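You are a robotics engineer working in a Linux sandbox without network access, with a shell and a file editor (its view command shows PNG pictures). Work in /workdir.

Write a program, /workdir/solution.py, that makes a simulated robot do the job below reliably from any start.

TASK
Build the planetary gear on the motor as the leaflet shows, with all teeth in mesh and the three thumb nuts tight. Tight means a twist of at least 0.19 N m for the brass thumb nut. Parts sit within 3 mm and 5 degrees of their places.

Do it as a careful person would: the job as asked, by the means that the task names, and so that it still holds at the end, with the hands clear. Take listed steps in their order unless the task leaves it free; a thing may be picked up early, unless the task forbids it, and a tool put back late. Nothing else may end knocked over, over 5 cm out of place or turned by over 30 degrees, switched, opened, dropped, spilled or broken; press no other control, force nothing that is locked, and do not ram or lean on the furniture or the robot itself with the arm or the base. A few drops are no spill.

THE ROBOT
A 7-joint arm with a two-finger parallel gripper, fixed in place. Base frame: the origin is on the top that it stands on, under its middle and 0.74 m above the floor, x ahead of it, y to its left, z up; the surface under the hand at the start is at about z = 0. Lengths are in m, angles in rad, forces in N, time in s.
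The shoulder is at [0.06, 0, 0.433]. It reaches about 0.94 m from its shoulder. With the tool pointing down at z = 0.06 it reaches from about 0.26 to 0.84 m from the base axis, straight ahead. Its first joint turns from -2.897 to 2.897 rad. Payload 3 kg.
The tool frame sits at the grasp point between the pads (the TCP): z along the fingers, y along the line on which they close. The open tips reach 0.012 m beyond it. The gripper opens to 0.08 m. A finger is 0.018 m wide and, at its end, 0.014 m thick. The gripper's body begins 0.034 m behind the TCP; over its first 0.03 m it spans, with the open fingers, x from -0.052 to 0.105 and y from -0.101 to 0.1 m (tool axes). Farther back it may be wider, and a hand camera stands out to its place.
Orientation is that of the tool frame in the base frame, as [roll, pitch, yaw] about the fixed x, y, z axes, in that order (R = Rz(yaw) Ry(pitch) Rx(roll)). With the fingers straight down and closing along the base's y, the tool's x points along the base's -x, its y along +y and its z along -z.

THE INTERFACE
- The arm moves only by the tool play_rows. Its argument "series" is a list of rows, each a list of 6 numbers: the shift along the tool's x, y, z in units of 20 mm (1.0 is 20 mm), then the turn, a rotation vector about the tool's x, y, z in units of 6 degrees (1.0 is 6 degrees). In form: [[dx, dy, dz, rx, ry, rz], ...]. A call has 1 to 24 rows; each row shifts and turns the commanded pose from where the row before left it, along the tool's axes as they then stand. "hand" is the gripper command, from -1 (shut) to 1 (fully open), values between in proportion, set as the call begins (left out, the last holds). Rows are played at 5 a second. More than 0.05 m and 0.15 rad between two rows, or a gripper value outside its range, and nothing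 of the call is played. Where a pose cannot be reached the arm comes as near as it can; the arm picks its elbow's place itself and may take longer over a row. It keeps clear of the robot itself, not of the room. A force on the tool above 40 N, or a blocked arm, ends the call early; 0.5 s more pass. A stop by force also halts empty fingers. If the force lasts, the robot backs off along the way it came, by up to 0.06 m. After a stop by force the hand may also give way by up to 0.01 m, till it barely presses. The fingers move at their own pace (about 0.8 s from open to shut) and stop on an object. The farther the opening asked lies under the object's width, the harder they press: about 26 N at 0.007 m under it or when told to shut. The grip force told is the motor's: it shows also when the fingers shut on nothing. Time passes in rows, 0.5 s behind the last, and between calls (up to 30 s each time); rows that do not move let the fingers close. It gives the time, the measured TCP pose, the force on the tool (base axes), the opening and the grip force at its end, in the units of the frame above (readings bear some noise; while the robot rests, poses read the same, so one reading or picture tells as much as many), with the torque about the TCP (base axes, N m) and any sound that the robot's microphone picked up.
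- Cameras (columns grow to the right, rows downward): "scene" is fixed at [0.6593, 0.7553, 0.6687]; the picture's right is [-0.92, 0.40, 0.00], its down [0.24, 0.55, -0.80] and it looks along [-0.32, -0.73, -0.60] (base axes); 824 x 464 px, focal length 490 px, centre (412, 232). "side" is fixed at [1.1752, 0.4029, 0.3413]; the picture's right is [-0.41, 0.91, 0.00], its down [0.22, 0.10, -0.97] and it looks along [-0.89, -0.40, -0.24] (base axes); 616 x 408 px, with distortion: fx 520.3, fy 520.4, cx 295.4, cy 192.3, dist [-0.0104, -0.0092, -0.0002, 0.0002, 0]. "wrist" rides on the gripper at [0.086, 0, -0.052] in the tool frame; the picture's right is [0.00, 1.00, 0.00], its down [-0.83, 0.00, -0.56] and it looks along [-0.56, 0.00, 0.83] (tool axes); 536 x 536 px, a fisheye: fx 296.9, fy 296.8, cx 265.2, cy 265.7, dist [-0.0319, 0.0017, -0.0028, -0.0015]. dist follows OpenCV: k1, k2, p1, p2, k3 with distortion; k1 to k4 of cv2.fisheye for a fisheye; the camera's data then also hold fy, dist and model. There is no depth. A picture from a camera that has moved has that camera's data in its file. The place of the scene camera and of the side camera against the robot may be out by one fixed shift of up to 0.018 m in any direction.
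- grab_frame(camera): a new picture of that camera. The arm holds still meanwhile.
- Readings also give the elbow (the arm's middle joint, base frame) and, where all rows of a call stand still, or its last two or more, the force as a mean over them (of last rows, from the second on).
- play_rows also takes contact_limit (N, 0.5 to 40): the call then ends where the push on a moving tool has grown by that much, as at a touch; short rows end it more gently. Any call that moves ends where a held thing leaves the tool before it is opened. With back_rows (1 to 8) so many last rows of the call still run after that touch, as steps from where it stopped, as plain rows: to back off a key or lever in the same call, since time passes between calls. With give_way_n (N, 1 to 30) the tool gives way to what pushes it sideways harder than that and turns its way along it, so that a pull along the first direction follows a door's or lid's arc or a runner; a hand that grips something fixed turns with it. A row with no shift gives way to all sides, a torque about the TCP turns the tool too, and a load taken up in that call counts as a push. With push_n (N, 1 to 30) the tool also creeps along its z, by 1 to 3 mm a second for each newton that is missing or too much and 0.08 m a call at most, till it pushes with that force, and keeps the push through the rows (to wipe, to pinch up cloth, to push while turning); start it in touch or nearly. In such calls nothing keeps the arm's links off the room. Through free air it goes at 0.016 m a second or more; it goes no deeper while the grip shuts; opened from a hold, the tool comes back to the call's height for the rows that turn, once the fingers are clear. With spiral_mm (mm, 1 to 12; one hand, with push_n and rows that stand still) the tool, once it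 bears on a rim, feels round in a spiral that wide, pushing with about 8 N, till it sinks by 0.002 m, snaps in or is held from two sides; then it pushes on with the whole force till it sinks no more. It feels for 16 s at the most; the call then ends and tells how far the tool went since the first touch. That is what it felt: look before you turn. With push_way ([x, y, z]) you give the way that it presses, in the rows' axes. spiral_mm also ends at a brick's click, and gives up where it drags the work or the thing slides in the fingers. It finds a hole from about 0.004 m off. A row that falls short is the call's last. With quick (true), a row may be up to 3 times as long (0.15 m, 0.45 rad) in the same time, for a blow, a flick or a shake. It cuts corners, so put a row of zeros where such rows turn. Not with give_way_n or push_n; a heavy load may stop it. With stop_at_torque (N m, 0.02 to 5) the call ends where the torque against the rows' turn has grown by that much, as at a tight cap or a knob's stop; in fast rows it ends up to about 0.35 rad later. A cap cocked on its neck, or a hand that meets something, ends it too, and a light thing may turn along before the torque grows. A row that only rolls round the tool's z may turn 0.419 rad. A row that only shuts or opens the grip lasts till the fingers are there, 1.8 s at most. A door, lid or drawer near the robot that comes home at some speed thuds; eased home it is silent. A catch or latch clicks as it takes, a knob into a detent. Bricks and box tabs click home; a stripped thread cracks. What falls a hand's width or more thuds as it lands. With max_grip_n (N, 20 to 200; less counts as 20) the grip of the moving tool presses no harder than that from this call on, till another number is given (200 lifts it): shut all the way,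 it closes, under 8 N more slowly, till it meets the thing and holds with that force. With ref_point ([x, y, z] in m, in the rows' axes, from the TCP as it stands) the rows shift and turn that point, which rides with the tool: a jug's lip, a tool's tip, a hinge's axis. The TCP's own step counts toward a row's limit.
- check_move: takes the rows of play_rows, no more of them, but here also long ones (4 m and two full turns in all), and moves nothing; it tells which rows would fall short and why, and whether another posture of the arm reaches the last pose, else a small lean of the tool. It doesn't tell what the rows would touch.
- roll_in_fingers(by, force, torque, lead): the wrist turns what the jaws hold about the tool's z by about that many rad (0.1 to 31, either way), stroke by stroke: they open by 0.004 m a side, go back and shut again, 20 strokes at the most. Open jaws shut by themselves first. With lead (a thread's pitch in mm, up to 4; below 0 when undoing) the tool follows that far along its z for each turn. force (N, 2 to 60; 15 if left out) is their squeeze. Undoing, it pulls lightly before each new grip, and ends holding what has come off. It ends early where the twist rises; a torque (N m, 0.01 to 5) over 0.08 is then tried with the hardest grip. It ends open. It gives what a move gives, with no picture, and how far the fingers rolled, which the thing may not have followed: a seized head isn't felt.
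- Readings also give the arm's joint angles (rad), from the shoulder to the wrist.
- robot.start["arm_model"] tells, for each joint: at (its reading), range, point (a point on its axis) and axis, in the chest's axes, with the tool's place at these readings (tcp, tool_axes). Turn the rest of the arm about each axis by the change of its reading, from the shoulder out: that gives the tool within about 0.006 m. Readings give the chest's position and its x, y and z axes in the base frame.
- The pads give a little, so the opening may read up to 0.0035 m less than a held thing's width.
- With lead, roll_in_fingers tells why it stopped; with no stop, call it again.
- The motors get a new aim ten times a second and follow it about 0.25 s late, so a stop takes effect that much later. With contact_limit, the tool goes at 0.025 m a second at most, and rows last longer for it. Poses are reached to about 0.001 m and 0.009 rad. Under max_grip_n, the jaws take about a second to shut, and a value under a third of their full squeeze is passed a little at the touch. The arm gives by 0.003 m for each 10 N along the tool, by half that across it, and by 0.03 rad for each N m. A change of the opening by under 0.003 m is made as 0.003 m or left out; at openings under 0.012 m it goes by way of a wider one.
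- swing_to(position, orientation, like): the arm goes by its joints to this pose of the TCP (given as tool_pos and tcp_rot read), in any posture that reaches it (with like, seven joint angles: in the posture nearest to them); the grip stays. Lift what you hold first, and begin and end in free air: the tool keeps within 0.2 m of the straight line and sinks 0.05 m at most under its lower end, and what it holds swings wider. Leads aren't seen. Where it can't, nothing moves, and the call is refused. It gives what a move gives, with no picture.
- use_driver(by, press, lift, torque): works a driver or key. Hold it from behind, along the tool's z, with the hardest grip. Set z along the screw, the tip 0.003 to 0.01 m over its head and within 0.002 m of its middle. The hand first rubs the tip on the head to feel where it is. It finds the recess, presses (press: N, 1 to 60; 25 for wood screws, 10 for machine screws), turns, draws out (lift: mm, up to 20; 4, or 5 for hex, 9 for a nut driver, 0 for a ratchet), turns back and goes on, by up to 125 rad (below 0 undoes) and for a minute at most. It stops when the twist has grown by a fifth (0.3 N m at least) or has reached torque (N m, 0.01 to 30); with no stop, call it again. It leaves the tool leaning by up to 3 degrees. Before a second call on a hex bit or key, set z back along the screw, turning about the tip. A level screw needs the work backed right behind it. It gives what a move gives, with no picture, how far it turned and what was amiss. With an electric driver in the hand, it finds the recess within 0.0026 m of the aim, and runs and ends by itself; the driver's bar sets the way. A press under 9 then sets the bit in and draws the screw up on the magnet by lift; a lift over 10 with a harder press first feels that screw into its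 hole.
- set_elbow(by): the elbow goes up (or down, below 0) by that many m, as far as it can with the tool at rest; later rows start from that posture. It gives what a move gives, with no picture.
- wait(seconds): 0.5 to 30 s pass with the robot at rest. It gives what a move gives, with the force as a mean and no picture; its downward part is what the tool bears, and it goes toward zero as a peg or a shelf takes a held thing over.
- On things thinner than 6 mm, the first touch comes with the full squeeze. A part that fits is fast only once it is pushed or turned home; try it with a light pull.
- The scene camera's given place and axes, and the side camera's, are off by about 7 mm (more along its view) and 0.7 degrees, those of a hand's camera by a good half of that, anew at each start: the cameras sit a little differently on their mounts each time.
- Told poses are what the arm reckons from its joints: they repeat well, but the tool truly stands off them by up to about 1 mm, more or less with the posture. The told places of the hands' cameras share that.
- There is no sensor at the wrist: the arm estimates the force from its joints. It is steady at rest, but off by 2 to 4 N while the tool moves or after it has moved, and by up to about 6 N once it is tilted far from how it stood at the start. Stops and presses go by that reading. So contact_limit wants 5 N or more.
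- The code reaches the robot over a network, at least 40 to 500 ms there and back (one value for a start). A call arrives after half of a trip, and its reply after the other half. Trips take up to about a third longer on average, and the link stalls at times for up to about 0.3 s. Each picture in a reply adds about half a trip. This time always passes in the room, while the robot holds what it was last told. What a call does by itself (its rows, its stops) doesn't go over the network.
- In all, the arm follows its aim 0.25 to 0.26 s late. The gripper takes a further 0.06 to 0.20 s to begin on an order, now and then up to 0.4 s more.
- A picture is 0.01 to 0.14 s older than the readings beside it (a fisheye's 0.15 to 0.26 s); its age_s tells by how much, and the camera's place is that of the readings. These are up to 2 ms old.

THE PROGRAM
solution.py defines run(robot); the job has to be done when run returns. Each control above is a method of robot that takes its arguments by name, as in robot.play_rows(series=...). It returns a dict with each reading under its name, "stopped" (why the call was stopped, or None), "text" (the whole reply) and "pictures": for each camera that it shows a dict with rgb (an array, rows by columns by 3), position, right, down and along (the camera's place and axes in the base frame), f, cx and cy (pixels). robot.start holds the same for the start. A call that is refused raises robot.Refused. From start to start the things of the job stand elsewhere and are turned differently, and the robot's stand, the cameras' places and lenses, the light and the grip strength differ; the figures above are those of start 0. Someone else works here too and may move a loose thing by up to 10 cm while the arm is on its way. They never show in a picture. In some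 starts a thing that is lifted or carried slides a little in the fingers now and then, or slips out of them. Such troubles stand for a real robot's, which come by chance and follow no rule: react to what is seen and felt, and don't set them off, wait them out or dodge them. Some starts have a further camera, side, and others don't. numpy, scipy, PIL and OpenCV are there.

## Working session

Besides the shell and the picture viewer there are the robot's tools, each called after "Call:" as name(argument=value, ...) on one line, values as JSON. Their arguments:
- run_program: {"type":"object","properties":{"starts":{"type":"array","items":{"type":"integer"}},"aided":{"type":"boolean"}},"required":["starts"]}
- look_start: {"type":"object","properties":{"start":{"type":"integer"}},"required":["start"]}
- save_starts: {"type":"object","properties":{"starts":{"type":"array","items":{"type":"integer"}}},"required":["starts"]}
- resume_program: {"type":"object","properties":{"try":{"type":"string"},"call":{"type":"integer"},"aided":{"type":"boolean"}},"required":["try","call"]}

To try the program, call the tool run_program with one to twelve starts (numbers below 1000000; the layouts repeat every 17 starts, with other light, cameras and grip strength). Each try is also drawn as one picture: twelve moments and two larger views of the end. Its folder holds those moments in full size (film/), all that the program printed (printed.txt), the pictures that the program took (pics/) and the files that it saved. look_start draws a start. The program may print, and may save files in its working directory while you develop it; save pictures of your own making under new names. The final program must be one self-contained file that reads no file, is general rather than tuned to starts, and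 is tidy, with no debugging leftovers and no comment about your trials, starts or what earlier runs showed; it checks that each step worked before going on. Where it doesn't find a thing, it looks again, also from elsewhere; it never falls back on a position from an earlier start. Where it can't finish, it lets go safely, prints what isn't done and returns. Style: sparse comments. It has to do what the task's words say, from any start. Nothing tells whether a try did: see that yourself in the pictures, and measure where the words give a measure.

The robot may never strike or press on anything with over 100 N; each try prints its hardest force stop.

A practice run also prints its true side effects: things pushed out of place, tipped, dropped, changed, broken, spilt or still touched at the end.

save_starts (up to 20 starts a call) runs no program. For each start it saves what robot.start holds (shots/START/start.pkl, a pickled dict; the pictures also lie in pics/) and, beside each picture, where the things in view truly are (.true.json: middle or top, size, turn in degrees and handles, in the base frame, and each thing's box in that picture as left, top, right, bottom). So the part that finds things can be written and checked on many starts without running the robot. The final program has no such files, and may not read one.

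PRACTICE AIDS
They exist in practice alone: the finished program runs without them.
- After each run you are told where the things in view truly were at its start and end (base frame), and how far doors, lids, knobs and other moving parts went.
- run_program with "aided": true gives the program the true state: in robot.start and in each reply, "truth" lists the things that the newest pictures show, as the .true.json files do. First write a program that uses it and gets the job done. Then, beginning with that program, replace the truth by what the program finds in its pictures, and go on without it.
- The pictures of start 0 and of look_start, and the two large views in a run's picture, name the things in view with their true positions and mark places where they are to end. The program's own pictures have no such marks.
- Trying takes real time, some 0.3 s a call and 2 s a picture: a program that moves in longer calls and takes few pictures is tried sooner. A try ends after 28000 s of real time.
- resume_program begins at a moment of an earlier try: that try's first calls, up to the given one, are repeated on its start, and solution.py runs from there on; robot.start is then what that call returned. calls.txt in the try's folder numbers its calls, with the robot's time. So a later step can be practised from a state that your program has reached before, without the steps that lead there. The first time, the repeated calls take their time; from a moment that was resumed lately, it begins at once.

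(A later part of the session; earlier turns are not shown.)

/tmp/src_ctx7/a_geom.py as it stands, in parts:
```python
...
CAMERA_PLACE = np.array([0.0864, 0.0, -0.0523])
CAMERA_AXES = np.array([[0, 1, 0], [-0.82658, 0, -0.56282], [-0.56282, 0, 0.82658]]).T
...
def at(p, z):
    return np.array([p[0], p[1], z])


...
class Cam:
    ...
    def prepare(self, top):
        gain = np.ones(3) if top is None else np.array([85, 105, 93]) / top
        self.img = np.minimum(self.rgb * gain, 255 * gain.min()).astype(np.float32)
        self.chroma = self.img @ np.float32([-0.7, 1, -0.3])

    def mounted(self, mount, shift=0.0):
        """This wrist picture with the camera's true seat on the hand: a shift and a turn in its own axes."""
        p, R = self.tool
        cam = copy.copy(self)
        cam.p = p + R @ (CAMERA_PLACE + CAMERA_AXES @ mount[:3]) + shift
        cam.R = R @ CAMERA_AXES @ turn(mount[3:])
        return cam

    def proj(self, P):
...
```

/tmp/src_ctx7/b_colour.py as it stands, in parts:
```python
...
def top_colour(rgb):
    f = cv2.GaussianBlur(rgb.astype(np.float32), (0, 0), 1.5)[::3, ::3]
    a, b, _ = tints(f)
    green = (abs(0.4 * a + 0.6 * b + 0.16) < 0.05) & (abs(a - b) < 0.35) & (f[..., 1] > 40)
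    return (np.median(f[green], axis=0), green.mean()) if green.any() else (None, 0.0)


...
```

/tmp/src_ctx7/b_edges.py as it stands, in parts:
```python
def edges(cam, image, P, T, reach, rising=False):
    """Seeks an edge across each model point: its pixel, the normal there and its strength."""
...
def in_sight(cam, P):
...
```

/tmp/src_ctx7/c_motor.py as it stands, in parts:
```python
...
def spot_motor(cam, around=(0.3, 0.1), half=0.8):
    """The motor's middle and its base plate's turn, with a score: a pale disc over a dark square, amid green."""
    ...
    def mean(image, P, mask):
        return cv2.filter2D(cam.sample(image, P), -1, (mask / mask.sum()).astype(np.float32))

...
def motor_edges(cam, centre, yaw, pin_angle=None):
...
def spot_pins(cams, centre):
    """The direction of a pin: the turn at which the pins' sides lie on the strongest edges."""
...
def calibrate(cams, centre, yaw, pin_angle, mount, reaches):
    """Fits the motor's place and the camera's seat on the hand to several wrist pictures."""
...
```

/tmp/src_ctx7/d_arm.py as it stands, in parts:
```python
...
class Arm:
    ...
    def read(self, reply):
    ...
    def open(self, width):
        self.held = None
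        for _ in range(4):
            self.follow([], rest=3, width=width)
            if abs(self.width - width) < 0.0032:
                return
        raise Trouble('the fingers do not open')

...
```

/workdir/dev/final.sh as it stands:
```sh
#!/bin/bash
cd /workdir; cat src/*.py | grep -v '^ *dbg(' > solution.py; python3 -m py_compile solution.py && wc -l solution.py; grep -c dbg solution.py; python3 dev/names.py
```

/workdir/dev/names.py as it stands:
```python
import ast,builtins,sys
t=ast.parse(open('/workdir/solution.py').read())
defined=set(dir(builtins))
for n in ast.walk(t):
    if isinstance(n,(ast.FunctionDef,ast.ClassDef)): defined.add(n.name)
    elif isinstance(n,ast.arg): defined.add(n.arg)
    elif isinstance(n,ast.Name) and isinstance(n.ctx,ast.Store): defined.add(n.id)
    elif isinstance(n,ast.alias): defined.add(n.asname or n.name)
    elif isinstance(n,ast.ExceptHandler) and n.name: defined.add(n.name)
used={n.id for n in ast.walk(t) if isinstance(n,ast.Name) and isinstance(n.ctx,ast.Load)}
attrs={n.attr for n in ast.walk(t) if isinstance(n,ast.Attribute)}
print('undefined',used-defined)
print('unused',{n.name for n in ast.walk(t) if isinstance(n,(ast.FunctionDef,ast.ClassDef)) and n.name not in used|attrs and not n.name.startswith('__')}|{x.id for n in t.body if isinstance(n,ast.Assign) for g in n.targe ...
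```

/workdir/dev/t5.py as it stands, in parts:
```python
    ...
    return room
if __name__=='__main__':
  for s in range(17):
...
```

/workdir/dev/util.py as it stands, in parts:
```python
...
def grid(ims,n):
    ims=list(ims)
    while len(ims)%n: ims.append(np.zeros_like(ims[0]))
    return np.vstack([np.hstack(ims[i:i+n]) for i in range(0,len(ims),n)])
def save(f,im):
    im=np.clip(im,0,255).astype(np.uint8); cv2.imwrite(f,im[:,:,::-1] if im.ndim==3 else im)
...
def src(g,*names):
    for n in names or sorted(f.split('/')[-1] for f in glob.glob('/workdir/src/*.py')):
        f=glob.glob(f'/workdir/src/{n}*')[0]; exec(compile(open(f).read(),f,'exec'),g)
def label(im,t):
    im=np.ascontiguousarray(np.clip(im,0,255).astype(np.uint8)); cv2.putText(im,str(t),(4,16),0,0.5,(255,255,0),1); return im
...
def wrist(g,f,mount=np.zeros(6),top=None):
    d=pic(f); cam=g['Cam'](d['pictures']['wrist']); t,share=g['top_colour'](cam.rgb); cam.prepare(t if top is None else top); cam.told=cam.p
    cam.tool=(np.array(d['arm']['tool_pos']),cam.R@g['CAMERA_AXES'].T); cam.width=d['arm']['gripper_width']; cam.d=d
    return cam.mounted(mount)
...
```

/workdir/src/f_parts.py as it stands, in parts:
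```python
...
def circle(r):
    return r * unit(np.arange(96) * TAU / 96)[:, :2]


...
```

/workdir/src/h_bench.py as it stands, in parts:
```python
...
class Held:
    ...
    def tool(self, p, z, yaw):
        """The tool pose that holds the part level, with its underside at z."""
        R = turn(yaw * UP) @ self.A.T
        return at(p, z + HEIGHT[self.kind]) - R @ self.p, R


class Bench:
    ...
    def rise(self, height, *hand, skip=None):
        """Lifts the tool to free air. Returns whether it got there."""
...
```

```bash
cd /workdir; dev/final.sh; sed -n '/def tip_up/,/^class Job/p' solution.py; awk 'length>130' solution.py | wc -l; grep -n '#' solution.py; cp solution.py dev/final_v2.py
```

```text
1688 solution.py
0
undefined set()
unused {'run'}
    def tip_up(self, part):
        """Gives a fallen part a quarter turn towards upright, or brings it to where there is room for that."""
        arm, plan, kind = self.arm, self.plan, part.kind
        options = [*tipping_grips(part), *moving_grips(part)]
        for part.slack, twist, ((p, R), end, width) in itertools.product(SLACKS, plan.twists(part.p), options):
            key = twist, end, round(heading(R[:, 0]) / 0.6)
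            q = None if key in part.failed else plan.reach((p, R), width + PLAY, twist=twist, skip=part)
            if q is not None:
                break
        else:
            part.failed.clear()
            self.make_room(part)
            return
        part.failed.add(key)
        arm.open(width + PLAY)
        way = plan.way_up((p, R), q, HOVER[0], width + PLAY, skip=part)[0]
        if not self.travel(way[1], q, part):
            return
        A = turn(part.tilt * unit(part.yaw + TAU / 4))
        if not arm.follow(way[:1], step=0.004, contact_limit=8):
            arm.shut()
            if abs(arm.width - width + 0.001) < 0.003:
                body, B = drum(kind) @ A.T, down(0) @ turn([0, end, 0])
                body += at(part.p, -body[:, 2].min())
                z = max(lowest(end) + 0.0005, -((body - p) @ R @ B[2]).min())
                arm.held = Held(kind, np.r_[0, 0, HEIGHT[kind], 0, 0, 0], (z * UP - 0.006 * at(B[:, 2], 0), B), arm.width)
                self.room.parts.remove(part)
            else:
                arm.open(width + PLAY)
        arm.go(way[1][0], step=0.01)
        if arm.held:
            self.set_down(lambda place, axes: self.can_tip(kind, place, axes @ R.T @ A[:, 2]))

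    def shift(self, part, away):
        """Carries a part off from a place. Returns whether it did."""
        choice = part in self.room.parts and self.inspect(part) and not part.tilt and self.choose_grip(part, lambda grip: False)
        if not (choice and self.take(part, *choice[:3])):
            return False
        self.set_down(lambda place, axes: flat(place - away) > 0.15)
        return True

    def make_room(self, part):
        """Moves a neighbour away from a part that cannot be gripped."""
        near = [s for s in self.room.parts if s is not part and part_gap(s, part.p) < 0.06]
        any(self.shift(s, part.p) for s in sorted(near, key=lambda s: part_gap(s, part.p)))

    def hiding_places(self):
        """Places all round the motor, and then those of the other parts, each moved away first."""
        for r, a in itertools.product((0.2, 0.4), np.arange(6) * TAU / 6):
            p = self.centre + r * unit(a + 2.6 * r)
            if self.room.leaflet_gap(p) > 0.02 and 0.2 < flat(p) < 0.9:
                yield p
        for part in sorted(self.room.parts, key=lambda s: flat(s.p - self.missed)):
            self.shift(part, part.p)
            yield part.p

    def search(self, kind):
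        """The loose part of a kind that has been tried least; if there is none to hope for, the top is searched."""
        places = self.hiding_places()
        while True:
            parts = [s for s in self.room.parts if s.kind == kind or kind == 'nut' and s.kind in SMALL]
            part = min(parts, key=lambda s: (s.tries + 2 * (s.kind != kind), flat(s.p - self.centre)), default=None)
            p = None if part and part.tries != 4 else next(places, None)
            if p is None:
                break
            self.lost = kind
            self.look_round(p)
        if part is None:
            raise Trouble(f'no {kind} is to be found')
        part.kind = kind
        return part

    def fetch(self, kind, fits):
        """Takes a part of this kind with a grip that fits its place on the motor."""
        for _ in range(16):
            part = self.search(kind)
            if not self.inspect(part):
                self.missed = part.p
                self.look_round(part.p)
                for s in self.room.parts:
                    s.tries += part.tries * (flat(s.p - part.p) < 0.018)
            elif part.tilt:
                self.lost = kind
                self.tip_up(part)
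            else:
                choice = self.choose_grip(part, fits)
                if not choice:
                    self.make_room(part)
                elif self.take(part, *choice[:3]):
                    if choice[3]:
                        return
                    self.set_down()
        raise Trouble(f'no {kind} can be taken')


class Job(Hands):
0
111:# Colours are judged against the green top, which every camera sees.
631:# Outlines of the parts in mm, anticlockwise. A tooth, an arm or the sun's flat lies along x.
953:        # Set off towards one pin, the fingers pass the bushes on the other two.
984:# Ways to look at a place: the camera's extra height, the slant of its sight and the tool's lean.
1508:            # A part may have slid in the fingers, and a wide one may have tilted in them.
1594:            # Once the nut stands, the pads ride over its corners.
```

Call:
run_program(starts=[1015,1016,1017,1018,1019,1020,1021,1022,1023,1024,1025,1026])

```text
start 1015: the program ran to its end; ended at 1410 s after 626 calls; force stops 0; side effects: none; picture: runs/036_start1015/film.png
truly, at the start (base frame, m): sun gear middle [0.157, 0.572, 0.009], turned -158.0 degrees; ring gear middle [0.389, 0.44, 0.009], turned -69.0 degrees; retainer middle [0.307, 0.214, 0.005], turned 162.0 degrees; brass bush middle [0.218, 0.593, 0.01], turned 38.0 degrees; planet gear middle [0.341, 0.747, 0.009], turned 169.0 degrees; brass bush middle [0.054, 0.483, 0.01], turned 142.0 degrees; planet gear middle [0.027, 0.576, 0.009], turned -12.0 degrees; brass bush middle [0.083, 0.598, 0.01], turned 148.0 degrees; planet gear middle [0.083, 0.775, 0.009], turned 43.0 degrees; brass thumb nut middle [0.366, 0.566, 0.007], turned 76.0 degrees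; brass thumb nut middle [0.189, 0.705, 0.007], turned 109.0 degrees; brass thumb nut middle [0.176, 0.758, 0.007], turned 11.0 degrees; leaflet middle [-0.14, 0.442, 0.133], turned 87.0 degrees
truly, at the end (base frame, m): sun gear middle [0.175, 0.45, 0.081], turned 89.0 degrees; ring gear middle [0.176, 0.45, 0.081], turned 30.0 degrees; retainer middle [0.166, 0.45, 0.096], turned 90.0 degrees; brass bush middle [0.19, 0.424, 0.081], turned 128.0 degrees; planet gear middle [0.19, 0.476, 0.081], turned 135.0 degrees; brass bush middle [0.145, 0.45, 0.081], turned -53.0 degrees; planet gear middle [0.146, 0.45, 0.081], turned -15.0 degrees; brass bush middle [0.19, 0.476, 0.081], turned 132.0 degrees; planet gear middle [0.19, 0.424, 0.081], turned -14.0 degrees; brass thumb nut middle [0.145, 0.45, 0.108], turned 109.0 degrees; brass thumb nut middle [0.19, 0.424, 0.108], turned 82.0 degrees; brass thumb nut middle [0.19, 0.476, 0.108], turned -67.0 degrees; leaflet middle [-0.14, 0.442, 0.133], turned 87.0 degrees

start 1016: the program ran to its end; ended at 1722 s after 797 calls; force stops 0; side effects: none; picture: runs/036_start1016/film.png
truly, at the start (base frame, m): sun gear middle [0.407, 0.613, 0.009], turned 19.0 degrees; ring gear middle [0.191, 0.314, 0.009], turned -145.0 degrees; retainer middle [-0.068, 0.428, 0.005], turned -103.0 degrees; brass bush middle [0.322, 0.59, 0.01], turned -28.0 degrees; planet gear middle [0.04, 0.37, 0.009], turned -106.0 degrees; brass bush middle [0.255, 0.483, 0.01], turned 134.0 degrees; planet gear middle [0.106, 0.636, 0.009], turned -44.0 degrees; brass bush middle [0.225, 0.553, 0.01], turned 171.0 degrees; planet gear middle [0.274, 0.528, 0.009], turned -100.0 degrees; brass thumb nut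 middle [0.25, 0.684, 0.007], turned 105.0 degrees; brass thumb nut middle [0.252, 0.758, 0.007], turned -11.0 degrees; brass thumb nut middle [0.472, 0.496, 0.007], turned 127.0 degrees; leaflet middle [-0.083, 0.726, 0.133], turned 48.0 degrees
truly, at the end (base frame, m): sun gear middle [0.088, 0.477, 0.081], turned 44.0 degrees; ring gear middle [0.088, 0.478, 0.081], turned 75.0 degrees; retainer middle [0.097, 0.48, 0.096], turned -75.0 degrees; brass bush middle [0.117, 0.485, 0.081], turned -74.0 degrees; planet gear middle [0.067, 0.499, 0.081], turned 0.0 degrees; brass bush middle [0.08, 0.448, 0.081], turned -17.0 degrees; planet gear middle [0.08, 0.448, 0.081], turned 90.0 degrees; brass bush middle [0.067, 0.499, 0.081], turned -41.0 degrees; planet gear middle [0.117, 0.485, 0.081], turned -148.0 degrees; brass thumb nut middle [0.067, 0.499, 0.108], turned 133.0 degrees; brass thumb nut middle [0.081, 0.448, 0.108], turned -59.0 degrees; brass thumb nut middle [0.117, 0.485, 0.108], turned 176.0 degrees; leaflet middle [-0.083, 0.726, 0.133], turned 48.0 degrees

start 1017: the program ran to its end; ended at 1391 s after 603 calls; force stops 0; side effects: none; picture: runs/036_start1017/film.png
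truly, at the start (base frame, m): sun gear middle [0.593, 0.005, 0.009], turned -73.0 degrees; ring gear middle [0.181, -0.314, 0.009], turned -56.0 degrees; retainer middle [0.284, -0.154, 0.005], turned 84.0 degrees; brass bush middle [0.549, -0.262, 0.01], turned -122.0 degrees; planet gear middle [0.595, -0.099, 0.009], turned 142.0 degrees; brass bush middle [0.668, -0.196, 0.01], turned -80.0 degrees; planet gear middle [0.354, -0.294, 0.009], turned -41.0 degrees; brass bush middle [0.706, -0.006, 0.01], turned 18.0 degrees; planet gear middle [0.688, -0.06, 0.009], turned 126.0 degrees; brass thumb nut middle [0.621, -0.243, 0.007], turned -174.0 degrees; brass thumb nut middle [0.429, -0.004, 0.007], turned 12.0 degrees; brass thumb nut middle [0.872, -0.149, 0.007], turned -147.0 degrees
truly, at the end (base frame, m): sun gear middle [0.45, -0.175, 0.081], turned -1.0 degrees; ring gear middle [0.45, -0.175, 0.081], turned 70.0 degrees; retainer middle [0.45, -0.166, 0.096], turned 0.0 degrees; brass bush middle [0.45, -0.145, 0.081], turned -166.0 degrees; planet gear middle [0.424, -0.189, 0.081], turned 105.0 degrees; brass bush middle [0.424, -0.19, 0.081], turned -36.0 degrees; planet gear middle [0.45, -0.145, 0.081], turned 135.0 degrees; brass bush middle [0.476, -0.19, 0.081], turned -87.0 degrees; planet gear middle [0.476, -0.19, 0.081], turned 105.0 degrees; brass thumb nut middle [0.424, -0.19, 0.108], turned -146.0 degrees; brass thumb nut middle [0.45, -0.145, 0.108], turned -71.0 degrees; brass thumb nut middle [0.476, -0.19, 0.108], turned -176.0 degrees; leaflet middle [0.472, 0.151, 0.133], turned -2.0 degrees

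start 1018: the program ran to its end; ended at 1563 s after 661 calls; force stops 0; side effects: none; picture: runs/036_start1018/film.png
truly, at the start (base frame, m): sun gear middle [0.525, 0.558, 0.009], turned 91.0 degrees; ring gear middle [0.331, 0.341, 0.009], turned 28.0 degrees; retainer middle [0.268, 0.005, 0.005], turned -1.0 degrees; brass bush middle [0.534, 0.091, 0.01], turned -84.0 degrees; planet gear middle [0.555, 0.351, 0.009], turned -40.0 degrees; brass bush middle [0.759, 0.404, 0.01], turned 3.0 degrees; planet gear middle [0.675, 0.29, 0.009], turned 125.0 degrees; brass bush middle [0.562, 0.197, 0.01], turned 15.0 degrees; planet gear middle [0.443, 0.395, 0.009], turned -116.0 degrees; brass thumb nut middle [0.518, 0.173, 0.007], turned 66.0 degrees; brass thumb nut middle [0.574, 0.52, 0.007], turned -48.0 degrees; brass thumb nut middle [0.49, 0.447, 0.007], turned -22.0 degrees; leaflet middle [0.205, 0.491, 0.133], turned 41.0 degrees
truly, at the end (base frame, m): sun gear middle [0.407, 0.23, 0.081], turned 45.0 degrees; ring gear middle [0.407, 0.229, 0.081], turned -74.0 degrees; retainer middle [0.404, 0.222, 0.096], turned 164.0 degrees; brass bush middle [0.399, 0.201, 0.081], turned -26.0 degrees; planet gear middle [0.399, 0.201, 0.081], turned -30.0 degrees; brass bush middle [0.436, 0.238, 0.081], turned -60.0 degrees; planet gear middle [0.435, 0.237, 0.081], turned 120.0 degrees; brass bush middle [0.385, 0.251, 0.081], turned 126.0 degrees; planet gear middle [0.385, 0.251, 0.081], turned -88.0 degrees; brass thumb nut middle [0.385, 0.251, 0.108], turned 3.0 degrees; brass thumb nut middle [0.436, 0.238, 0.108], turned -72.0 degrees; brass thumb nut middle [0.399, 0.201, 0.108], turned -17.0 degrees; leaflet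 middle [0.205, 0.491, 0.133], turned 41.0 degrees

start 1019: the program ran to its end; ended at 1698 s after 683 calls; force stops 0; side effects: none; picture: runs/036_start1019/film.png
truly, at the start (base frame, m): sun gear middle [0.859, 0.26, 0.009], turned -122.0 degrees; ring gear middle [0.221, 0.202, 0.009], turned 154.0 degrees; retainer middle [0.061, 0.369, 0.005], turned -3.0 degrees; brass bush middle [0.724, 0.18, 0.01], turned -93.0 degrees; planet gear middle [0.436, 0.031, 0.009], turned -31.0 degrees; brass bush middle [0.732, 0.408, 0.01], turned 138.0 degrees; planet gear middle [0.452, 0.102, 0.009], turned 110.0 degrees; brass bush middle [0.569, 0.414, 0.01], turned -22.0 degrees; planet gear middle [0.563, 0.251, 0.009], turned -33.0 degrees; brass thumb nut middle [0.816, 0.077, 0.007], turned 176.0 degrees; brass thumb nut middle [0.339, 0.398, 0.007], turned 38.0 degrees; brass thumb nut middle [0.79, 0.176, 0.007], turned 4.0 degrees
truly, at the end (base frame, m): sun gear middle [0.4, 0.275, 0.081], turned -3.0 degrees; ring gear middle [0.399, 0.274, 0.081], turned 100.0 degrees; retainer middle [0.4, 0.283, 0.096], turned 0.0 degrees; brass bush middle [0.374, 0.261, 0.081], turned 96.0 degrees; planet gear middle [0.425, 0.26, 0.081], turned 16.0 degrees; brass bush middle [0.426, 0.26, 0.081], turned 24.0 degrees; planet gear middle [0.374, 0.261, 0.081], turned -14.0 degrees; brass bush middle [0.4, 0.305, 0.081], turned 8.0 degrees; planet gear middle [0.4, 0.305, 0.081], turned 17.0 degrees; brass thumb nut middle [0.426, 0.26, 0.108], turned 131.0 degrees; brass thumb nut middle [0.4, 0.305, 0.108], turned 134.0 degrees; brass thumb nut middle [0.374, 0.26, 0.108], turned -24.0 degrees; leaflet middle [0.307, 0.602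, 0.133], turned -4.0 degrees

start 1020: the program ran to its end; ended at 1599 s after 687 calls; force stops 0; side effects: none; picture: runs/036_start1020/film.png
truly, at the start (base frame, m): sun gear middle [0.316, -0.211, 0.009], turned 52.0 degrees; ring gear middle [0.435, 0.219, 0.009], turned 69.0 degrees; retainer middle [0.554, 0.32, 0.005], turned 36.0 degrees; brass bush middle [0.462, -0.101, 0.01], turned 77.0 degrees; planet gear middle [0.504, 0.096, 0.009], turned -175.0 degrees; brass bush middle [0.346, -0.138, 0.01], turned 117.0 degrees; planet gear middle [0.023, -0.267, 0.009], turned 117.0 degrees; brass bush middle [0.235, -0.105, 0.01], turned -149.0 degrees; planet gear middle [0.17, 0.067, 0.009], turned -121.0 degrees; brass thumb nut middle [0.403, -0.137, 0.007], turned -133.0 degrees; brass thumb nut middle [0.197, -0.169, 0.007], turned -7.0 degrees; brass thumb nut middle [0.235, -0.306, 0.007], turned -136.0 degrees; leaflet middle [0.637, -0.213, 0.133], turned -131.0 degrees
truly, at the end (base frame, m): sun gear middle [0.407, 0.018, 0.081], turned -135.0 degrees; ring gear middle [0.408, 0.018, 0.081], turned -35.0 degrees; retainer middle [0.409, 0.026, 0.096], turned -15.0 degrees; brass bush middle [0.428, -0.003, 0.081], turned -88.0 degrees; planet gear middle [0.428, -0.003, 0.081], turned -58.0 degrees; brass bush middle [0.414, 0.047, 0.081], turned -110.0 degrees; planet gear middle [0.378, 0.01, 0.081], turned 60.0 degrees; brass bush middle [0.378, 0.01, 0.081], turned -100.0 degrees; planet gear middle [0.414, 0.047, 0.081], turned -61.0 degrees; brass thumb nut middle [0.428, -0.003, 0.108], turned -165.0 degrees; brass thumb nut middle [0.378, 0.01, 0.108], turned 55.0 degrees; brass thumb nut middle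 [0.414, 0.047, 0.108], turned -54.0 degrees; leaflet middle [0.637, -0.213, 0.133], turned -131.0 degrees

start 1021: the program ran to its end; ended at 1763 s after 675 calls; force stops 0; side effects: none; picture: runs/036_start1021/film.png
truly, at the start (base frame, m): sun gear middle [0.748, 0.392, 0.009], turned 7.0 degrees; ring gear middle [0.31, 0.089, 0.009], turned -25.0 degrees; retainer middle [0.249, -0.084, 0.005], turned -167.0 degrees; brass bush middle [0.582, 0.241, 0.01], turned 60.0 degrees; planet gear middle [0.412, 0.634, 0.009], turned 154.0 degrees; brass bush middle [0.185, 0.239, 0.01], turned 71.0 degrees; planet gear middle [0.547, 0.311, 0.009], turned 75.0 degrees; brass bush middle [0.199, 0.364, 0.01], turned -77.0 degrees; planet gear middle [0.499, 0.548, 0.009], turned -56.0 degrees; brass thumb nut middle [0.483, 0.409, 0.007], turned -17.0 degrees; brass thumb nut middle [0.42, 0.527, 0.007], turned -12.0 degrees; brass thumb nut middle [0.446, 0.349, 0.007], turned 133.0 degrees; leaflet middle [0.101, 0.458, 0.133], turned 47.0 degrees
truly, at the end (base frame, m): sun gear middle [0.371, 0.265, 0.081], turned 45.0 degrees; ring gear middle [0.371, 0.264, 0.081], turned 5.0 degrees; retainer middle [0.369, 0.257, 0.096], turned 165.0 degrees; brass bush middle [0.4, 0.273, 0.081], turned 46.0 degrees; planet gear middle [0.4, 0.272, 0.081], turned 117.0 degrees; planet gear middle [0.35, 0.286, 0.081], turned 150.0 degrees; brass bush middle [0.363, 0.236, 0.081], turned -137.0 degrees; planet gear middle [0.363, 0.236, 0.081], turned -29.0 degrees; brass thumb nut middle [0.35, 0.286, 0.108], turned 27.0 degrees; brass thumb nut middle [0.4, 0.273, 0.108], turned 11.0 degrees; brass thumb nut middle [0.363, 0.236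, 0.108], turned 140.0 degrees; leaflet middle [0.101, 0.458, 0.133], turned 47.0 degrees

start 1022: the program ran to its end; ended at 1557 s after 649 calls; force stops 0; side effects: none; picture: runs/036_start1022/film.png
truly, at the start (base frame, m): sun gear middle [0.358, 0.71, 0.009], turned -129.0 degrees; ring gear middle [0.191, 0.268, 0.009], turned 133.0 degrees; retainer middle [0.264, 0.008, 0.005], turned 138.0 degrees; brass bush middle [0.518, 0.292, 0.01], turned 24.0 degrees; planet gear middle [0.518, 0.396, 0.009], turned 139.0 degrees; brass bush middle [0.418, 0.706, 0.01], turned -52.0 degrees; planet gear middle [0.54, 0.504, 0.009], turned -76.0 degrees; brass bush middle [0.359, 0.579, 0.01], turned 11.0 degrees; planet gear middle [0.262, 0.505, 0.009], turned -42.0 degrees; brass thumb nut middle [0.704, 0.319, 0.007], turned 134.0 degrees; brass thumb nut middle [0.444, 0.587, 0.007], turned 127.0 degrees; brass thumb nut middle [0.636, 0.569, 0.007], turned 45.0 degrees
truly, at the end (base frame, m): sun gear middle [0.371, 0.336, 0.081], turned 46.0 degrees; ring gear middle [0.371, 0.335, 0.081], turned 115.0 degrees; retainer middle [0.38, 0.337, 0.096], turned -75.0 degrees; brass bush middle [0.35, 0.357, 0.081], turned 31.0 degrees; planet gear middle [0.35, 0.356, 0.081], turned -149.0 degrees; brass bush middle [0.4, 0.343, 0.081], turned -87.0 degrees; planet gear middle [0.4, 0.343, 0.081], turned -122.0 degrees; planet gear middle [0.363, 0.306, 0.081], turned -91.0 degrees; brass thumb nut middle [0.363, 0.307, 0.108], turned 165.0 degrees; brass thumb nut middle [0.35, 0.357, 0.108], turned 133.0 degrees; brass thumb nut middle [0.4, 0.344, 0.108], turned 16.0 degrees; leaflet middle [0.109, 0.553, 0.133],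 turned 48.0 degrees

start 1023: the program ran to its end; ended at 1798 s after 834 calls; force stops 0; side effects: none; picture: runs/036_start1023/film.png
truly, at the start (base frame, m): sun gear middle [0.256, 0.565, 0.009], turned 99.0 degrees; ring gear middle [0.095, 0.267, 0.009], turned 41.0 degrees; retainer middle [0.217, 0.097, 0.005], turned -168.0 degrees; brass bush middle [0.378, 0.701, 0.01], turned -178.0 degrees; planet gear middle [0.259, 0.781, 0.009], turned -148.0 degrees; brass bush middle [0.468, 0.559, 0.01], turned -22.0 degrees; planet gear middle [0.432, 0.72, 0.009], turned -160.0 degrees; brass bush middle [0.318, 0.365, 0.01], turned -115.0 degrees; planet gear middle [0.551, 0.637, 0.009], turned 88.0 degrees; brass thumb nut middle [0.352, 0.653, 0.007], turned 56.0 degrees; brass thumb nut middle [0.553, 0.416, 0.007], turned 160.0 degrees; brass thumb nut middle [0.46, 0.493, 0.007], turned -36.0 degrees
truly, at the end (base frame, m): sun gear middle [0.23, 0.407, 0.081], turned 43.0 degrees; ring gear middle [0.23, 0.406, 0.081], turned -144.0 degrees; retainer middle [0.223, 0.413, 0.096], turned 46.0 degrees; brass bush middle [0.258, 0.414, 0.081], turned 2.0 degrees; planet gear middle [0.222, 0.378, 0.081], turned 33.0 degrees; brass bush middle [0.222, 0.378, 0.081], turned 174.0 degrees; planet gear middle [0.209, 0.427, 0.081], turned -117.0 degrees; brass bush middle [0.209, 0.427, 0.081], turned 60.0 degrees; planet gear middle [0.259, 0.414, 0.081], turned 0.0 degrees; brass thumb nut middle [0.222, 0.378, 0.108], turned 160.0 degrees; brass thumb nut middle [0.259, 0.414, 0.108], turned 101.0 degrees; brass thumb nut middle [0.209, 0.428, 0.108], turned 129.0 degrees; leaflet middle [-0.083, 0.561, 0.133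], turned 49.0 degrees

start 1024: the program ran to its end; ended at 1599 s after 695 calls; force stops 0; side effects: none; picture: runs/036_start1024/film.png
truly, at the start (base frame, m): sun gear middle [0.787, 0.2, 0.009], turned 129.0 degrees; ring gear middle [0.491, 0.021, 0.009], turned -52.0 degrees; retainer middle [0.228, -0.044, 0.005], turned 11.0 degrees; brass bush middle [0.726, 0.378, 0.01], turned 35.0 degrees; planet gear middle [0.528, 0.27, 0.009], turned -40.0 degrees; brass bush middle [0.405, 0.322, 0.01], turned -130.0 degrees; planet gear middle [0.706, 0.495, 0.009], turned -18.0 degrees; brass bush middle [0.487, 0.313, 0.01], turned -156.0 degrees; planet gear middle [0.572, 0.346, 0.009], turned -93.0 degrees; brass thumb nut middle [0.34, 0.096, 0.007], turned -41.0 degrees; brass thumb nut middle [0.558, 0.101, 0.007], turned 41.0 degrees; brass thumb nut middle [0.319, 0.259, 0.007], turned -101.0 degrees; leaflet middle [0.273, 0.466, 0.133], turned 39.0 degrees
truly, at the end (base frame, m): sun gear middle [0.442, 0.194, 0.081], turned 45.0 degrees; ring gear middle [0.442, 0.194, 0.081], turned -125.0 degrees; retainer middle [0.44, 0.186, 0.096], turned 165.0 degrees; brass bush middle [0.471, 0.202, 0.081], turned -70.0 degrees; planet gear middle [0.434, 0.166, 0.081], turned -1.0 degrees; brass bush middle [0.434, 0.166, 0.081], turned -9.0 degrees; planet gear middle [0.471, 0.202, 0.081], turned -61.0 degrees; planet gear middle [0.42, 0.216, 0.081], turned 0.0 degrees; brass thumb nut middle [0.434, 0.165, 0.108], turned -16.0 degrees; brass thumb nut middle [0.471, 0.202, 0.108], turned 85.0 degrees; brass thumb nut middle [0.421, 0.216, 0.108], turned -38.0 degrees; leaflet middle [0.273, 0.466, 0.133], turned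 39.0 degrees

start 1025: the program ran to its end; ended at 1456 s after 633 calls; force stops 0; side effects: none; picture: runs/036_start1025/film.png
truly, at the start (base frame, m): sun gear middle [0.312, 0.484, 0.009], turned -31.0 degrees; ring gear middle [0.306, 0.186, 0.009], turned 172.0 degrees; retainer middle [0.059, 0.299, 0.005], turned 19.0 degrees; brass bush middle [0.444, 0.602, 0.01], turned -163.0 degrees; planet gear middle [0.37, 0.326, 0.009], turned 89.0 degrees; brass bush middle [0.198, 0.57, 0.01], turned -18.0 degrees; planet gear middle [0.52, 0.329, 0.009], turned -139.0 degrees; brass bush middle [0.324, 0.602, 0.01], turned 4.0 degrees; planet gear middle [0.426, 0.706, 0.009], turned 148.0 degrees; brass thumb nut middle [0.321, 0.654, 0.007], turned 48.0 degrees; brass thumb nut middle [0.349, 0.553, 0.007], turned 111.0 degrees; brass thumb nut middle [0.374, 0.679, 0.007], turned 166.0 degrees
truly, at the end (base frame, m): sun gear middle [0.23, 0.406, 0.081], turned 44.0 degrees; ring gear middle [0.23, 0.406, 0.081], turned -175.0 degrees; retainer middle [0.224, 0.413, 0.096], turned 45.0 degrees; brass bush middle [0.259, 0.414, 0.081], turned 153.0 degrees; planet gear middle [0.209, 0.428, 0.081], turned -147.0 degrees; brass bush middle [0.209, 0.428, 0.081], turned -17.0 degrees; planet gear middle [0.222, 0.377, 0.081], turned 91.0 degrees; brass bush middle [0.222, 0.377, 0.081], turned -176.0 degrees; planet gear middle [0.258, 0.414, 0.081], turned -91.0 degrees; brass thumb nut middle [0.222, 0.378, 0.108], turned 54.0 degrees; brass thumb nut middle [0.209, 0.428, 0.108], turned 102.0 degrees; brass thumb nut middle [0.259, 0.414, 0.108], turned 68.0 degrees; leaflet middle [-0.034, 0.594, 0.133], turned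 46.0 degrees

start 1026: the program ran to its end; ended at 73 s after 41 calls; force stops 0; side effects: none; picture: runs/036_start1026/film.png
truly, at the start (base frame, m): sun gear middle [0.468, 0.353, 0.009], turned 66.0 degrees; ring gear middle [0.243, 0.139, 0.009], turned 41.0 degrees; retainer middle [0.286, -0.057, 0.005], turned -36.0 degrees; brass bush middle [0.48, 0.585, 0.01], turned 93.0 degrees; planet gear middle [0.758, 0.349, 0.009], turned 41.0 degrees; brass bush middle [0.419, 0.095, 0.01], turned 2.0 degrees; planet gear middle [0.485, 0.209, 0.009], turned -96.0 degrees; brass bush middle [0.369, 0.436, 0.01], turned -161.0 degrees; planet gear middle [0.552, 0.299, 0.009], turned -170.0 degrees; brass thumb nut middle [0.177, 0.213, 0.007], turned -56.0 degrees; brass thumb nut middle [0.465, 0.444, 0.007], turned 130.0 degrees; brass thumb nut middle [0.556, 0.507, 0.007], turned -179.0 degrees
truly, at the end (base frame, m): sun gear middle [0.468, 0.353, 0.009], turned 66.0 degrees; ring gear middle [0.243, 0.139, 0.009], turned 41.0 degrees; retainer middle [0.286, -0.057, 0.005], turned -36.0 degrees; brass bush middle [0.48, 0.585, 0.01], turned 93.0 degrees; planet gear middle [0.758, 0.349, 0.009], turned 41.0 degrees; brass bush middle [0.419, 0.095, 0.01], turned 2.0 degrees; planet gear middle [0.485, 0.209, 0.009], turned -96.0 degrees; brass bush middle [0.369, 0.436, 0.01], turned -161.0 degrees; planet gear middle [0.552, 0.299, 0.009], turned -170.0 degrees; brass thumb nut middle [0.177, 0.213, 0.007], turned -56.0 degrees; brass thumb nut middle [0.465, 0.444, 0.007], turned 130.0 degrees; brass thumb nut middle [0.556, 0.507, 0.007], turned -179.0 degrees; leaflet middle [0.177, 0.452, 0.133], turned 52.0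 degrees
Trouble: the motor cannot be measured.
Not done: bush 1, bush 2, bush 3, sun 1, planet 1, planet 2, planet 3, ring 1, retainer 1, nut 1, nut 2, nut 3
```

```bash
cd /workdir; cat src/c_motor.py; sed -n 30,80p src/b_edges.py; ls runs/036_start1026/pics | head -40; cat runs/036_start1026/calls.txt | cut -c1-120
```

```text
DECK, DISC, BASE, BASE_TOP = 0.072, 0.05966, 0.0748, 0.0072
PIN_CIRCLE, PIN_TOP = 0.030, 0.1083


def spot_motor(cam, around=(0.3, 0.1), half=0.8):
    """The motor's middle and its base plate's turn, with a score: a pale disc over a dark square, amid green."""
    res = 0.004
    soft = cv2.GaussianBlur(cam.img, (0, 0), 1.0)
    green, grey, light = greenness(soft), greyness(soft), soft.mean(2)
    low, high = plane(around, BASE_TOP, half, res), plane(around, DECK, half, res)
    k = plane((0, 0), 0, 0.125, res)
    r = flat(k)

    def mean(image, P, mask):
        return cv2.filter2D(cam.sample(image, P), -1, (mask / mask.sum()).astype(np.float32))

    dark = grey * ramp(light, 106, 76)
    pale = grey * ramp(light, 51, 81)
    disc = mean(pale, high, r < DISC - 0.004) - 0.5 * mean(pale, high, abs(r - DISC - 0.01) < 0.005)
    best = (-1.0, None, 0.0)
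    for yaw in np.arange(0, TAU / 4, TAU / 72):
        out = np.maximum(abs(k @ unit(yaw)), abs(k @ unit(yaw + TAU / 4))) - BASE
        score = np.cbrt(disc * mean(dark, low, abs(out + 0.009) < 0.006) * mean(green, low, abs(out - 0.009) < 0.006))
        i = np.unravel_index(np.argmax(score), score.shape)
        if score[i] > best[0]:
            best = (score[i], at(low[i], 0.0), yaw)
    return best


def posts(cam, feet, radius, heights):
    """Both side lines of upright cylinders, as points and tangents."""
    P, T = [], []
    for foot in feet:
        across = unit(heading(cam.p - foot) + TAU / 4)
        for side in (1, -1):
            P.append(foot + side * radius * across + np.outer(heights, UP))
            T.append(np.outer(0 * heights + side, UP))
    return np.vstack(P), np.vstack(T)


def motor_edges(cam, centre, yaw, pin_angle=None):
    centre = at(centre, 0.0)
    a = np.arange(90) * TAU / 90
    rim = centre + DISC * unit(a) + DECK * UP
    P, T, seen = [rim], [unit(a + TAU / 4)], [((cam.p - rim) * unit(a)).sum(1) < 0]
    for side in yaw + np.arange(4) * TAU / 4:
        facing = (cam.p - centre) @ unit(side) > BASE
        line = centre + BASE * unit(side) + np.outer(np.linspace(-0.066, 0.066, 24), unit(side + TAU / 4))
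        line[:, 2] = 0.0 if facing else BASE_TOP
        clear = True
        for z, radius in ((0.1, 0.058), (DECK, 0.063), (0.06, 0.063), (0.035, 0.05)):
            clear &= flat(cam.p + (line - cam.p) * (z - cam.p[2]) / (line[0, 2] - cam.p[2]) - centre) > radius
        P, T, seen = P + [line], T + [unit(np.full(24, side + TAU / 4))], seen + [clear]
    outline = np.ones(186, bool)
    if pin_angle is not None:
        feet = centre + PIN_CIRCLE * unit(pin_angle + np.arange(3) * TAU / 3)
        sides, along = posts(cam, feet, 0.00293, np.linspace(0.078, 0.106, 12))
        P, T, seen = P + [sides], T + [along], seen + [flat(sides - cam.p) > 0.03]
        outline = np.r_[outline, np.zeros(len(sides), bool)]
    return cam, np.vstack(P), np.vstack(T), outline, np.concatenate(seen)


def spot_pins(cams, centre):
    """The direction of a pin: the turn at which the pins' sides lie on the strongest edges."""
    angles = np.arange(0, TAU / 3, TAU / 360)
    score = np.zeros(len(angles))
    for cam in cams:
        grey = cv2.GaussianBlur(np.log(cam.img.mean(2) + 10), (0, 0), 0.8)
        slope = np.minimum(np.hypot(cv2.Sobel(grey, -1, 1, 0), cv2.Sobel(grey, -1, 0, 1)), 0.6)
        for i, a in enumerate(angles):
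            P, _ = posts(cam, centre + PIN_CIRCLE * unit(a + np.arange(3) * TAU / 3), 0.0029, np.linspace(0.076, 0.104, 15))
            score[i] += cam.sample(slope, P[None]).mean()
    return angles[np.argmax(score)]


def calibrate(cams, centre, yaw, pin_angle, mount, reaches):
    """Fits the motor's place and the camera's seat on the hand to several wrist pictures."""
    def model(x):
        return [motor_edges(cam.mounted(x[4:]), x[:2], x[2], None if pin_angle is None else x[3]) for cam in cams]

    sigma = np.r_[0.01, 0.01, 0.1, 0.05, [0.005] * 3, [0.01] * 3]
    x, share = fit(model, np.r_[centre[:2], yaw, pin_angle or 0.0, mount], sigma, reaches)
    return at(x, 0.0), x[2], None if pin_angle is None else x[3], x[4:], share

def in_sight(cam, P):
    uv = cam.proj(P)
    seen = ((uv > 6) & (uv < np.array(cam.rgb.shape[1::-1]) - 6)).all(-1)
    if cam.tool is None:
        return seen
    seen &= (flat(uv - cam.c) < 285) & (uv[..., 1] < 470 - ((uv[..., 0] - cam.c[0]) / 265) ** 2 * 70)
    p, R = cam.tool
    A, B, w = (cam.p - p) @ R, (P - p) @ R, cam.width / 2
    for side in ([1, 1, 1], [1, -1, 1]):
        seen &= ~crosses(A * side, B * side, (-0.0105, w - 0.001, -0.012), (0.0105, w + 0.016, 0.013))
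        seen &= ~crosses(A * side, B * side, (-0.012, w + 0.007, -0.04), (0.012, w + 0.03, -0.005))
    return seen


def fit(model, x0, sigma, reaches):
    """Fits model(x), a list of (camera, points, tangents, outline mask, sight mask), to the pictures' edges.
    Outline points are sought as the border of the green top. Returns x and the share of points that agree."""
    x0, sigma = np.array(x0, float), np.array(sigma, float)
    x = x0
    for reach in reaches:
        found, total = [], 0
        for cam, P, T, outline, seen in model(x):
            uv, n, strength = edges(cam, cam.img, P, T, reach)
            good = strength > 8
            if outline.any():
                uv[outline], _, rise = edges(cam, cam.chroma, P[outline], T[outline], reach, rising=True)
                good[outline] = rise > 3.5
            seen = seen & in_sight(cam, P)
            found.append((good & seen, uv, n))
            total += seen.sum()

        def residual(x):
            return np.concatenate([((m[0].proj(m[1]) - uv) * n).sum(1)[ok] for m, (ok, uv, n) in zip(model(x), found)])

        for _ in range(3):
            r = residual(x)
            J = np.array([(residual(x + d) - r) / 1e-3 for d in np.diag(sigma) * 1e-3]).T
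            w = 1 / (1 + (r / max(0.4, reach / 4)) ** 2)
            x = x - sigma * np.linalg.solve(J.T @ (J * w[:, None]) + np.eye(len(x)), J.T @ (w * r) + (x - x0) / sigma)
    return x, (abs(residual(x)) < 0.8).sum() / max(total, 20)
000_scene.json
000_scene.png
000_side.json
000_side.png
000_wrist.json
000_wrist.png
005_wrist.json
005_wrist.png
008_wrist.json
008_wrist.png
012_wrist.json
012_wrist.png
016_wrist.json
016_wrist.png
020_wrist.json
020_wrist.png
023_wrist.json
023_wrist.png
027_wrist.json
027_wrist.png
032_wrist.json
032_wrist.png
034_wrist.json
034_wrist.png
039_wrist.json
039_wrist.png
041_wrist.json
041_wrist.png
046_wrist.json
046_wrist.png
049_wrist.json
049_wrist.png
1 4.2 s play_rows
2 6.4 s swing_to
3 7.3 s play_rows
4 7.5 s grab_frame
5 10.5 s swing_to
6 11.4 s play_rows
7 11.6 s grab_frame
8 14.7 s swing_to
9 15.6 s play_rows
10 15.7 s grab_frame
11 18.8 s swing_to
12 19.7 s play_rows
13 19.9 s grab_frame
14 30.6 s swing_to
15 31.4 s play_rows
16 31.6 s grab_frame
17 34.2 s swing_to
18 35.1 s play_rows
19 35.2 s grab_frame
20 41.3 s swing_to
21 42.6 s play_rows
22 42.7 s grab_frame
23 44.0 s play_rows
24 46.0 s swing_to
25 47.3 s play_rows
26 47.5 s grab_frame
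27 49.7 s play_rows
28 49.9 s grab_frame
29 51.2 s play_rows
30 53.3 s swing_to
31 54.5 s play_rows
32 54.7 s grab_frame
33 57.0 s play_rows
34 57.1 s grab_frame
35 58.4 s play_rows
36 60.4 s swing_to
37 62.0 s play_rows
38 62.1 s grab_frame
39 64.4 s play_rows
40 64.6 s grab_frame
41 73.2 s play_rows
```

```bash
cd /workdir/dev; cat > /tmp/v.py <<'E'
from util import *
fs=sorted(glob.glob('/workdir/runs/036_start1026/pics/*wrist.png'))[1:]
ims=[label(cv2.resize(cv2.imread(f)[:,:,::-1],None,fx=.62,fy=.62,interpolation=cv2.INTER_AREA),f[-13:-10]) for f in fs]
save('/tmp/m.png',grid(ims,5)); print(open(fs[0][:-3]+'json').read())
E
PYTHONPATH=.:$PYTHONPATH python3 /tmp/v.py
```

```text
{"position": [0.3019, 0.3374, 0.4022], "right": [0.7409, 0.6716, -0.0037], "down": [0.5551, -0.6093, 0.5661], "along": [0.378, -0.4214, -0.8244], "f": 296.9, "cx": 265.2, "cy": 265.7, "fy": 296.8, "dist": [-0.0319, 0.0017, -0.0028, -0.0015], "model": "fisheye", "age_s": 0.179}
```

View /tmp/m.png

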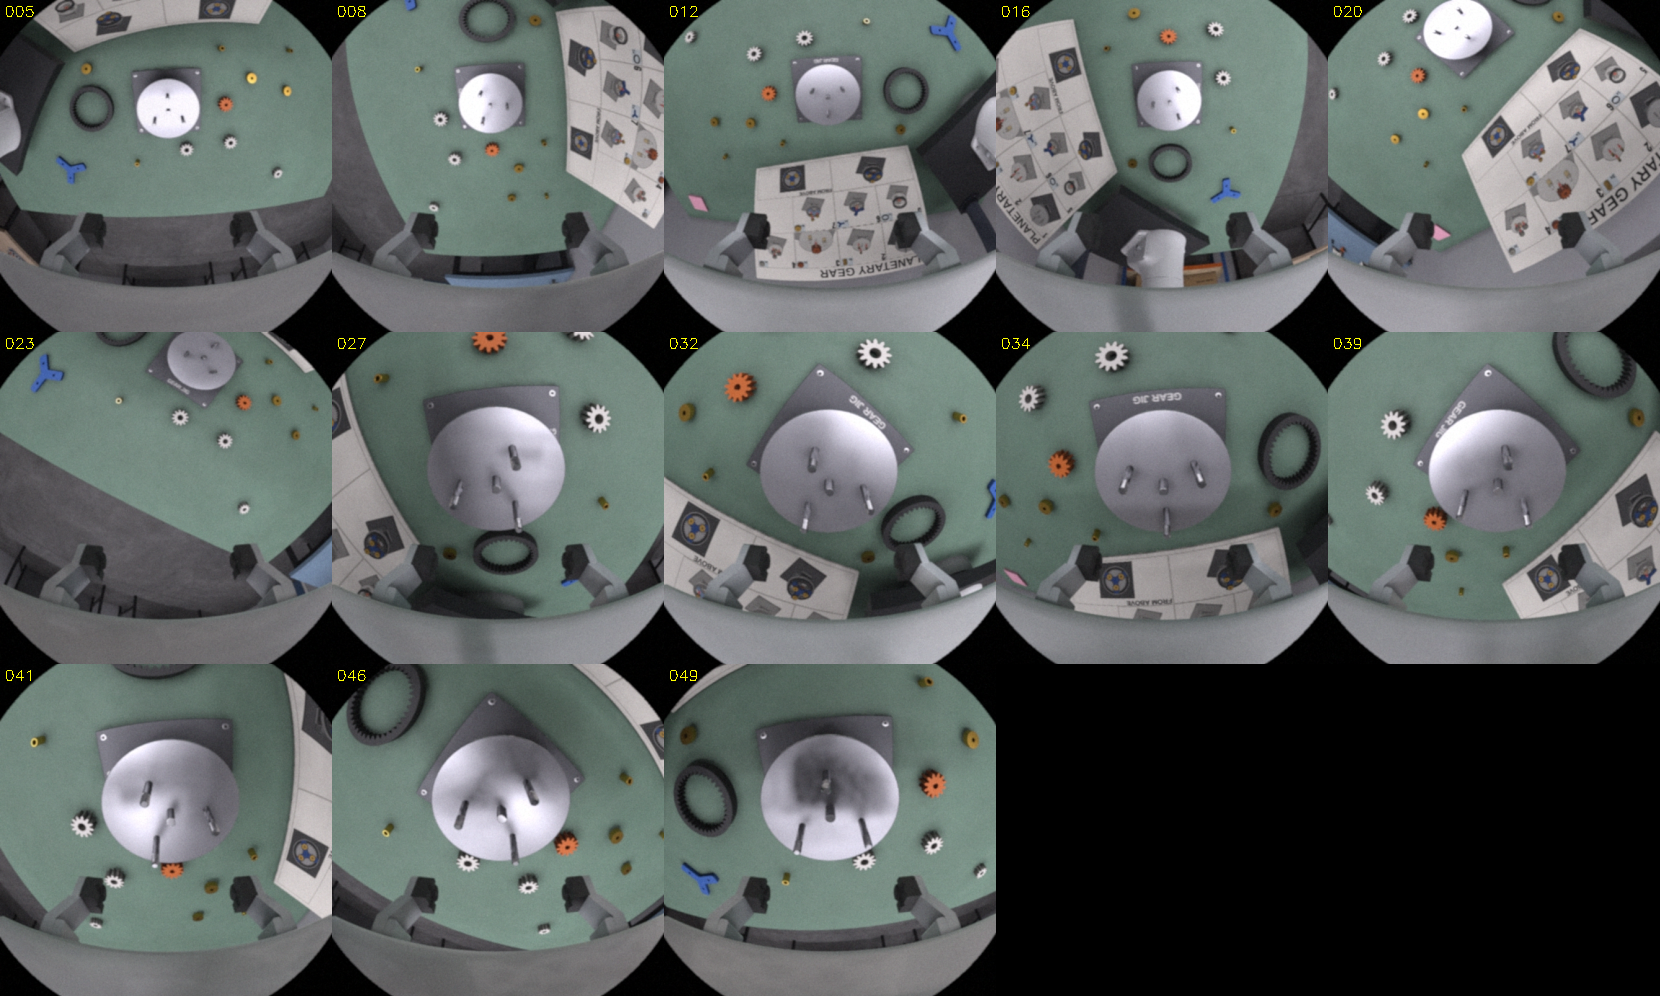

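```bash
cd /workdir/dev; cat ../runs/*/log.txt | grep '^   # close' | awk '{printf "%.2f\n",$NF}' | sort -n | tr '\n' ' '; echo;  cat ../runs/*/log.txt | grep '^   # motor' | awk '{printf "%.2f/%.2f\n",$NF,$3}' | sort -n | head -12| tr '\n' ' '; cat > t15.py <<'E'
from util import *
g=globals(); dbg=lambda *a: print(*a); src(g)
def load(run):
    cams=[]; top=None
    for f in sorted(glob.glob(f'/workdir/runs/{run}/pics/*wrist.png'))[1:14]:
        d=json.load(open(f[:-3]+'json')); d['rgb']=cv2.imread(f)[:,:,::-1].copy(); cam=Cam(d)
        t,share=top_colour(cam.rgb)
        if top is None or share>0.3: top=t
        cam.prepare(top); R=cam.R@CAMERA_AXES.T; cam.tool,cam.width=(cam.p-R@CAMERA_PLACE,R),0.08; cams.append(cam.mounted(np.zeros(6)))
    return cams
def chain(cams,verbose=True):
    p=at(np.mean([c.tool[0] for c in cams[:4]],0),0)
    score,centre,yaw=max((spot_motor(cam,p,0.25) for cam in cams[:4]),key=lambda f:f[0])
    centre,yaw,_,mount,s0=calibrate(cams[:4],centre,yaw,None,np.zeros(6),(8,5,3,2))
    centre,yaw,_,mount,s1=calibrate(cams,centre,yaw,None,mount,(6,3))
    pin=spot_pins([c.mounted(mount) for c in cams[6:]],centre)
    centre,yaw,pin,mount,s2=calibrate(cams,centre,yaw,pin,mount,(3,2,1.5))
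    print(round(score,2),round(s0,2),round(s1,2),round(s2,2),centre[:2],round(np.degrees(yaw),2),round(np.degrees(pin),2),mount*1000)
    return centre,yaw,pin,mount
if __name__=='__main__':
    cams=load('036_start1026'); centre,yaw,pin,mount=chain(cams); ims=[]
    for c in (cams[0],cams[7],cams[9]):
        cam,P,T,outline,seen=motor_edges(c.mounted(mount),centre,yaw,pin); seen=seen&in_sight(cam,P)
        uv,n,st=edges(cam,cam.img,P,T,1.5); uv[outline],_,rise=edges(cam,cam.chroma,P[outline],T[outline],1.5,rising=True)
        r=((cam.proj(P)-uv)*n).sum(1); print('rim',np.median(r[:90][seen[:90]]),r[:90][seen[:90]].std(),np.median(rise[:90][seen[:90]]),'base',np.median(r[90:186][seen[90:186]]),r[90:186][seen[90:186]].std(),np.median(rise[90:186][seen[90:186]]),'pin',np.median(r[186:][seen[186:]]),r[186:][seen[186:]].std())
        for im in (cam.img*1.2, np.dstack([cam.chroma*5+100]*3)):
            im=cv2.resize(np.clip(im,0,255).astype(np.uint8),None,fx=2,fy=2,interpolation=cv2.INTER_CUBIC)
            for u,v in (cam.proj(P)[seen]+0.5)*2-0.5: cv2.circle(im,(int(round(u)),int(round(v))),1,(255,0,0),-1)
            ims.append(im[80:680,240:840])
    save('/tmp/m.png',grid(ims[::2]+ims[1::2],3))
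E
echo; python3 t15.py
```

```text
0.58 0.65 0.66 0.67 0.67 0.67 0.67 0.67 0.67 0.68 0.68 0.68 0.69 0.69 0.69 0.70 0.70 0.70 0.70 0.70 0.71 0.71 0.71 0.71 0.72 0.72 0.72 0.72 0.72 0.72 0.72 0.73 0.73 0.73 0.73 0.73 0.73 0.74 0.74 0.74 0.74 0.74 0.74 0.74 0.75 0.75 0.75 0.75 0.75 0.75 0.75 0.75 0.75 0.75 0.75 0.75 0.75 0.75 0.75 0.75 0.75 0.76 0.76 0.76 0.76 0.76 0.76 0.76 0.76 0.76 0.76 0.77 0.77 0.77 0.77 0.77 0.77 0.77 0.77 0.77 0.77 0.77 0.77 0.78 0.78 0.78 0.78 0.78 0.78 0.78 0.78 0.78 0.78 0.79 0.79 
0.00/0.69 0.00/0.70 0.00/0.70 0.00/0.71 0.00/0.74 0.54/0.75 0.56/0.69 0.56/0.72 0.56/0.80 0.57/0.70 0.57/0.72 0.57/0.76 
0.7 0.53 0.33 0.36 [0.3713 0.2655] 44.71 21.53 [  1.1523   1.7193  -4.1811   6.8201 -10.3771   5.3233]
rim -0.13491137325426347 1.177311584661679 2.111045 base 0.133017610754747 0.7159244139327513 5.5556583 pin 0.2904374655038273 1.1416608066371106
rim 0.05270363204124086 0.7251748105474667 5.1321216 base 0.9111207052937977 0.9247058721849021 6.015806 pin 0.03906209207996678 0.9601865866528578
rim 0.15519061311883317 1.1459485052521672 1.862581 base -0.29371171071737867 1.009747493046392 3.3518362 pin 0.3817206714226667 1.0482461238658813
```

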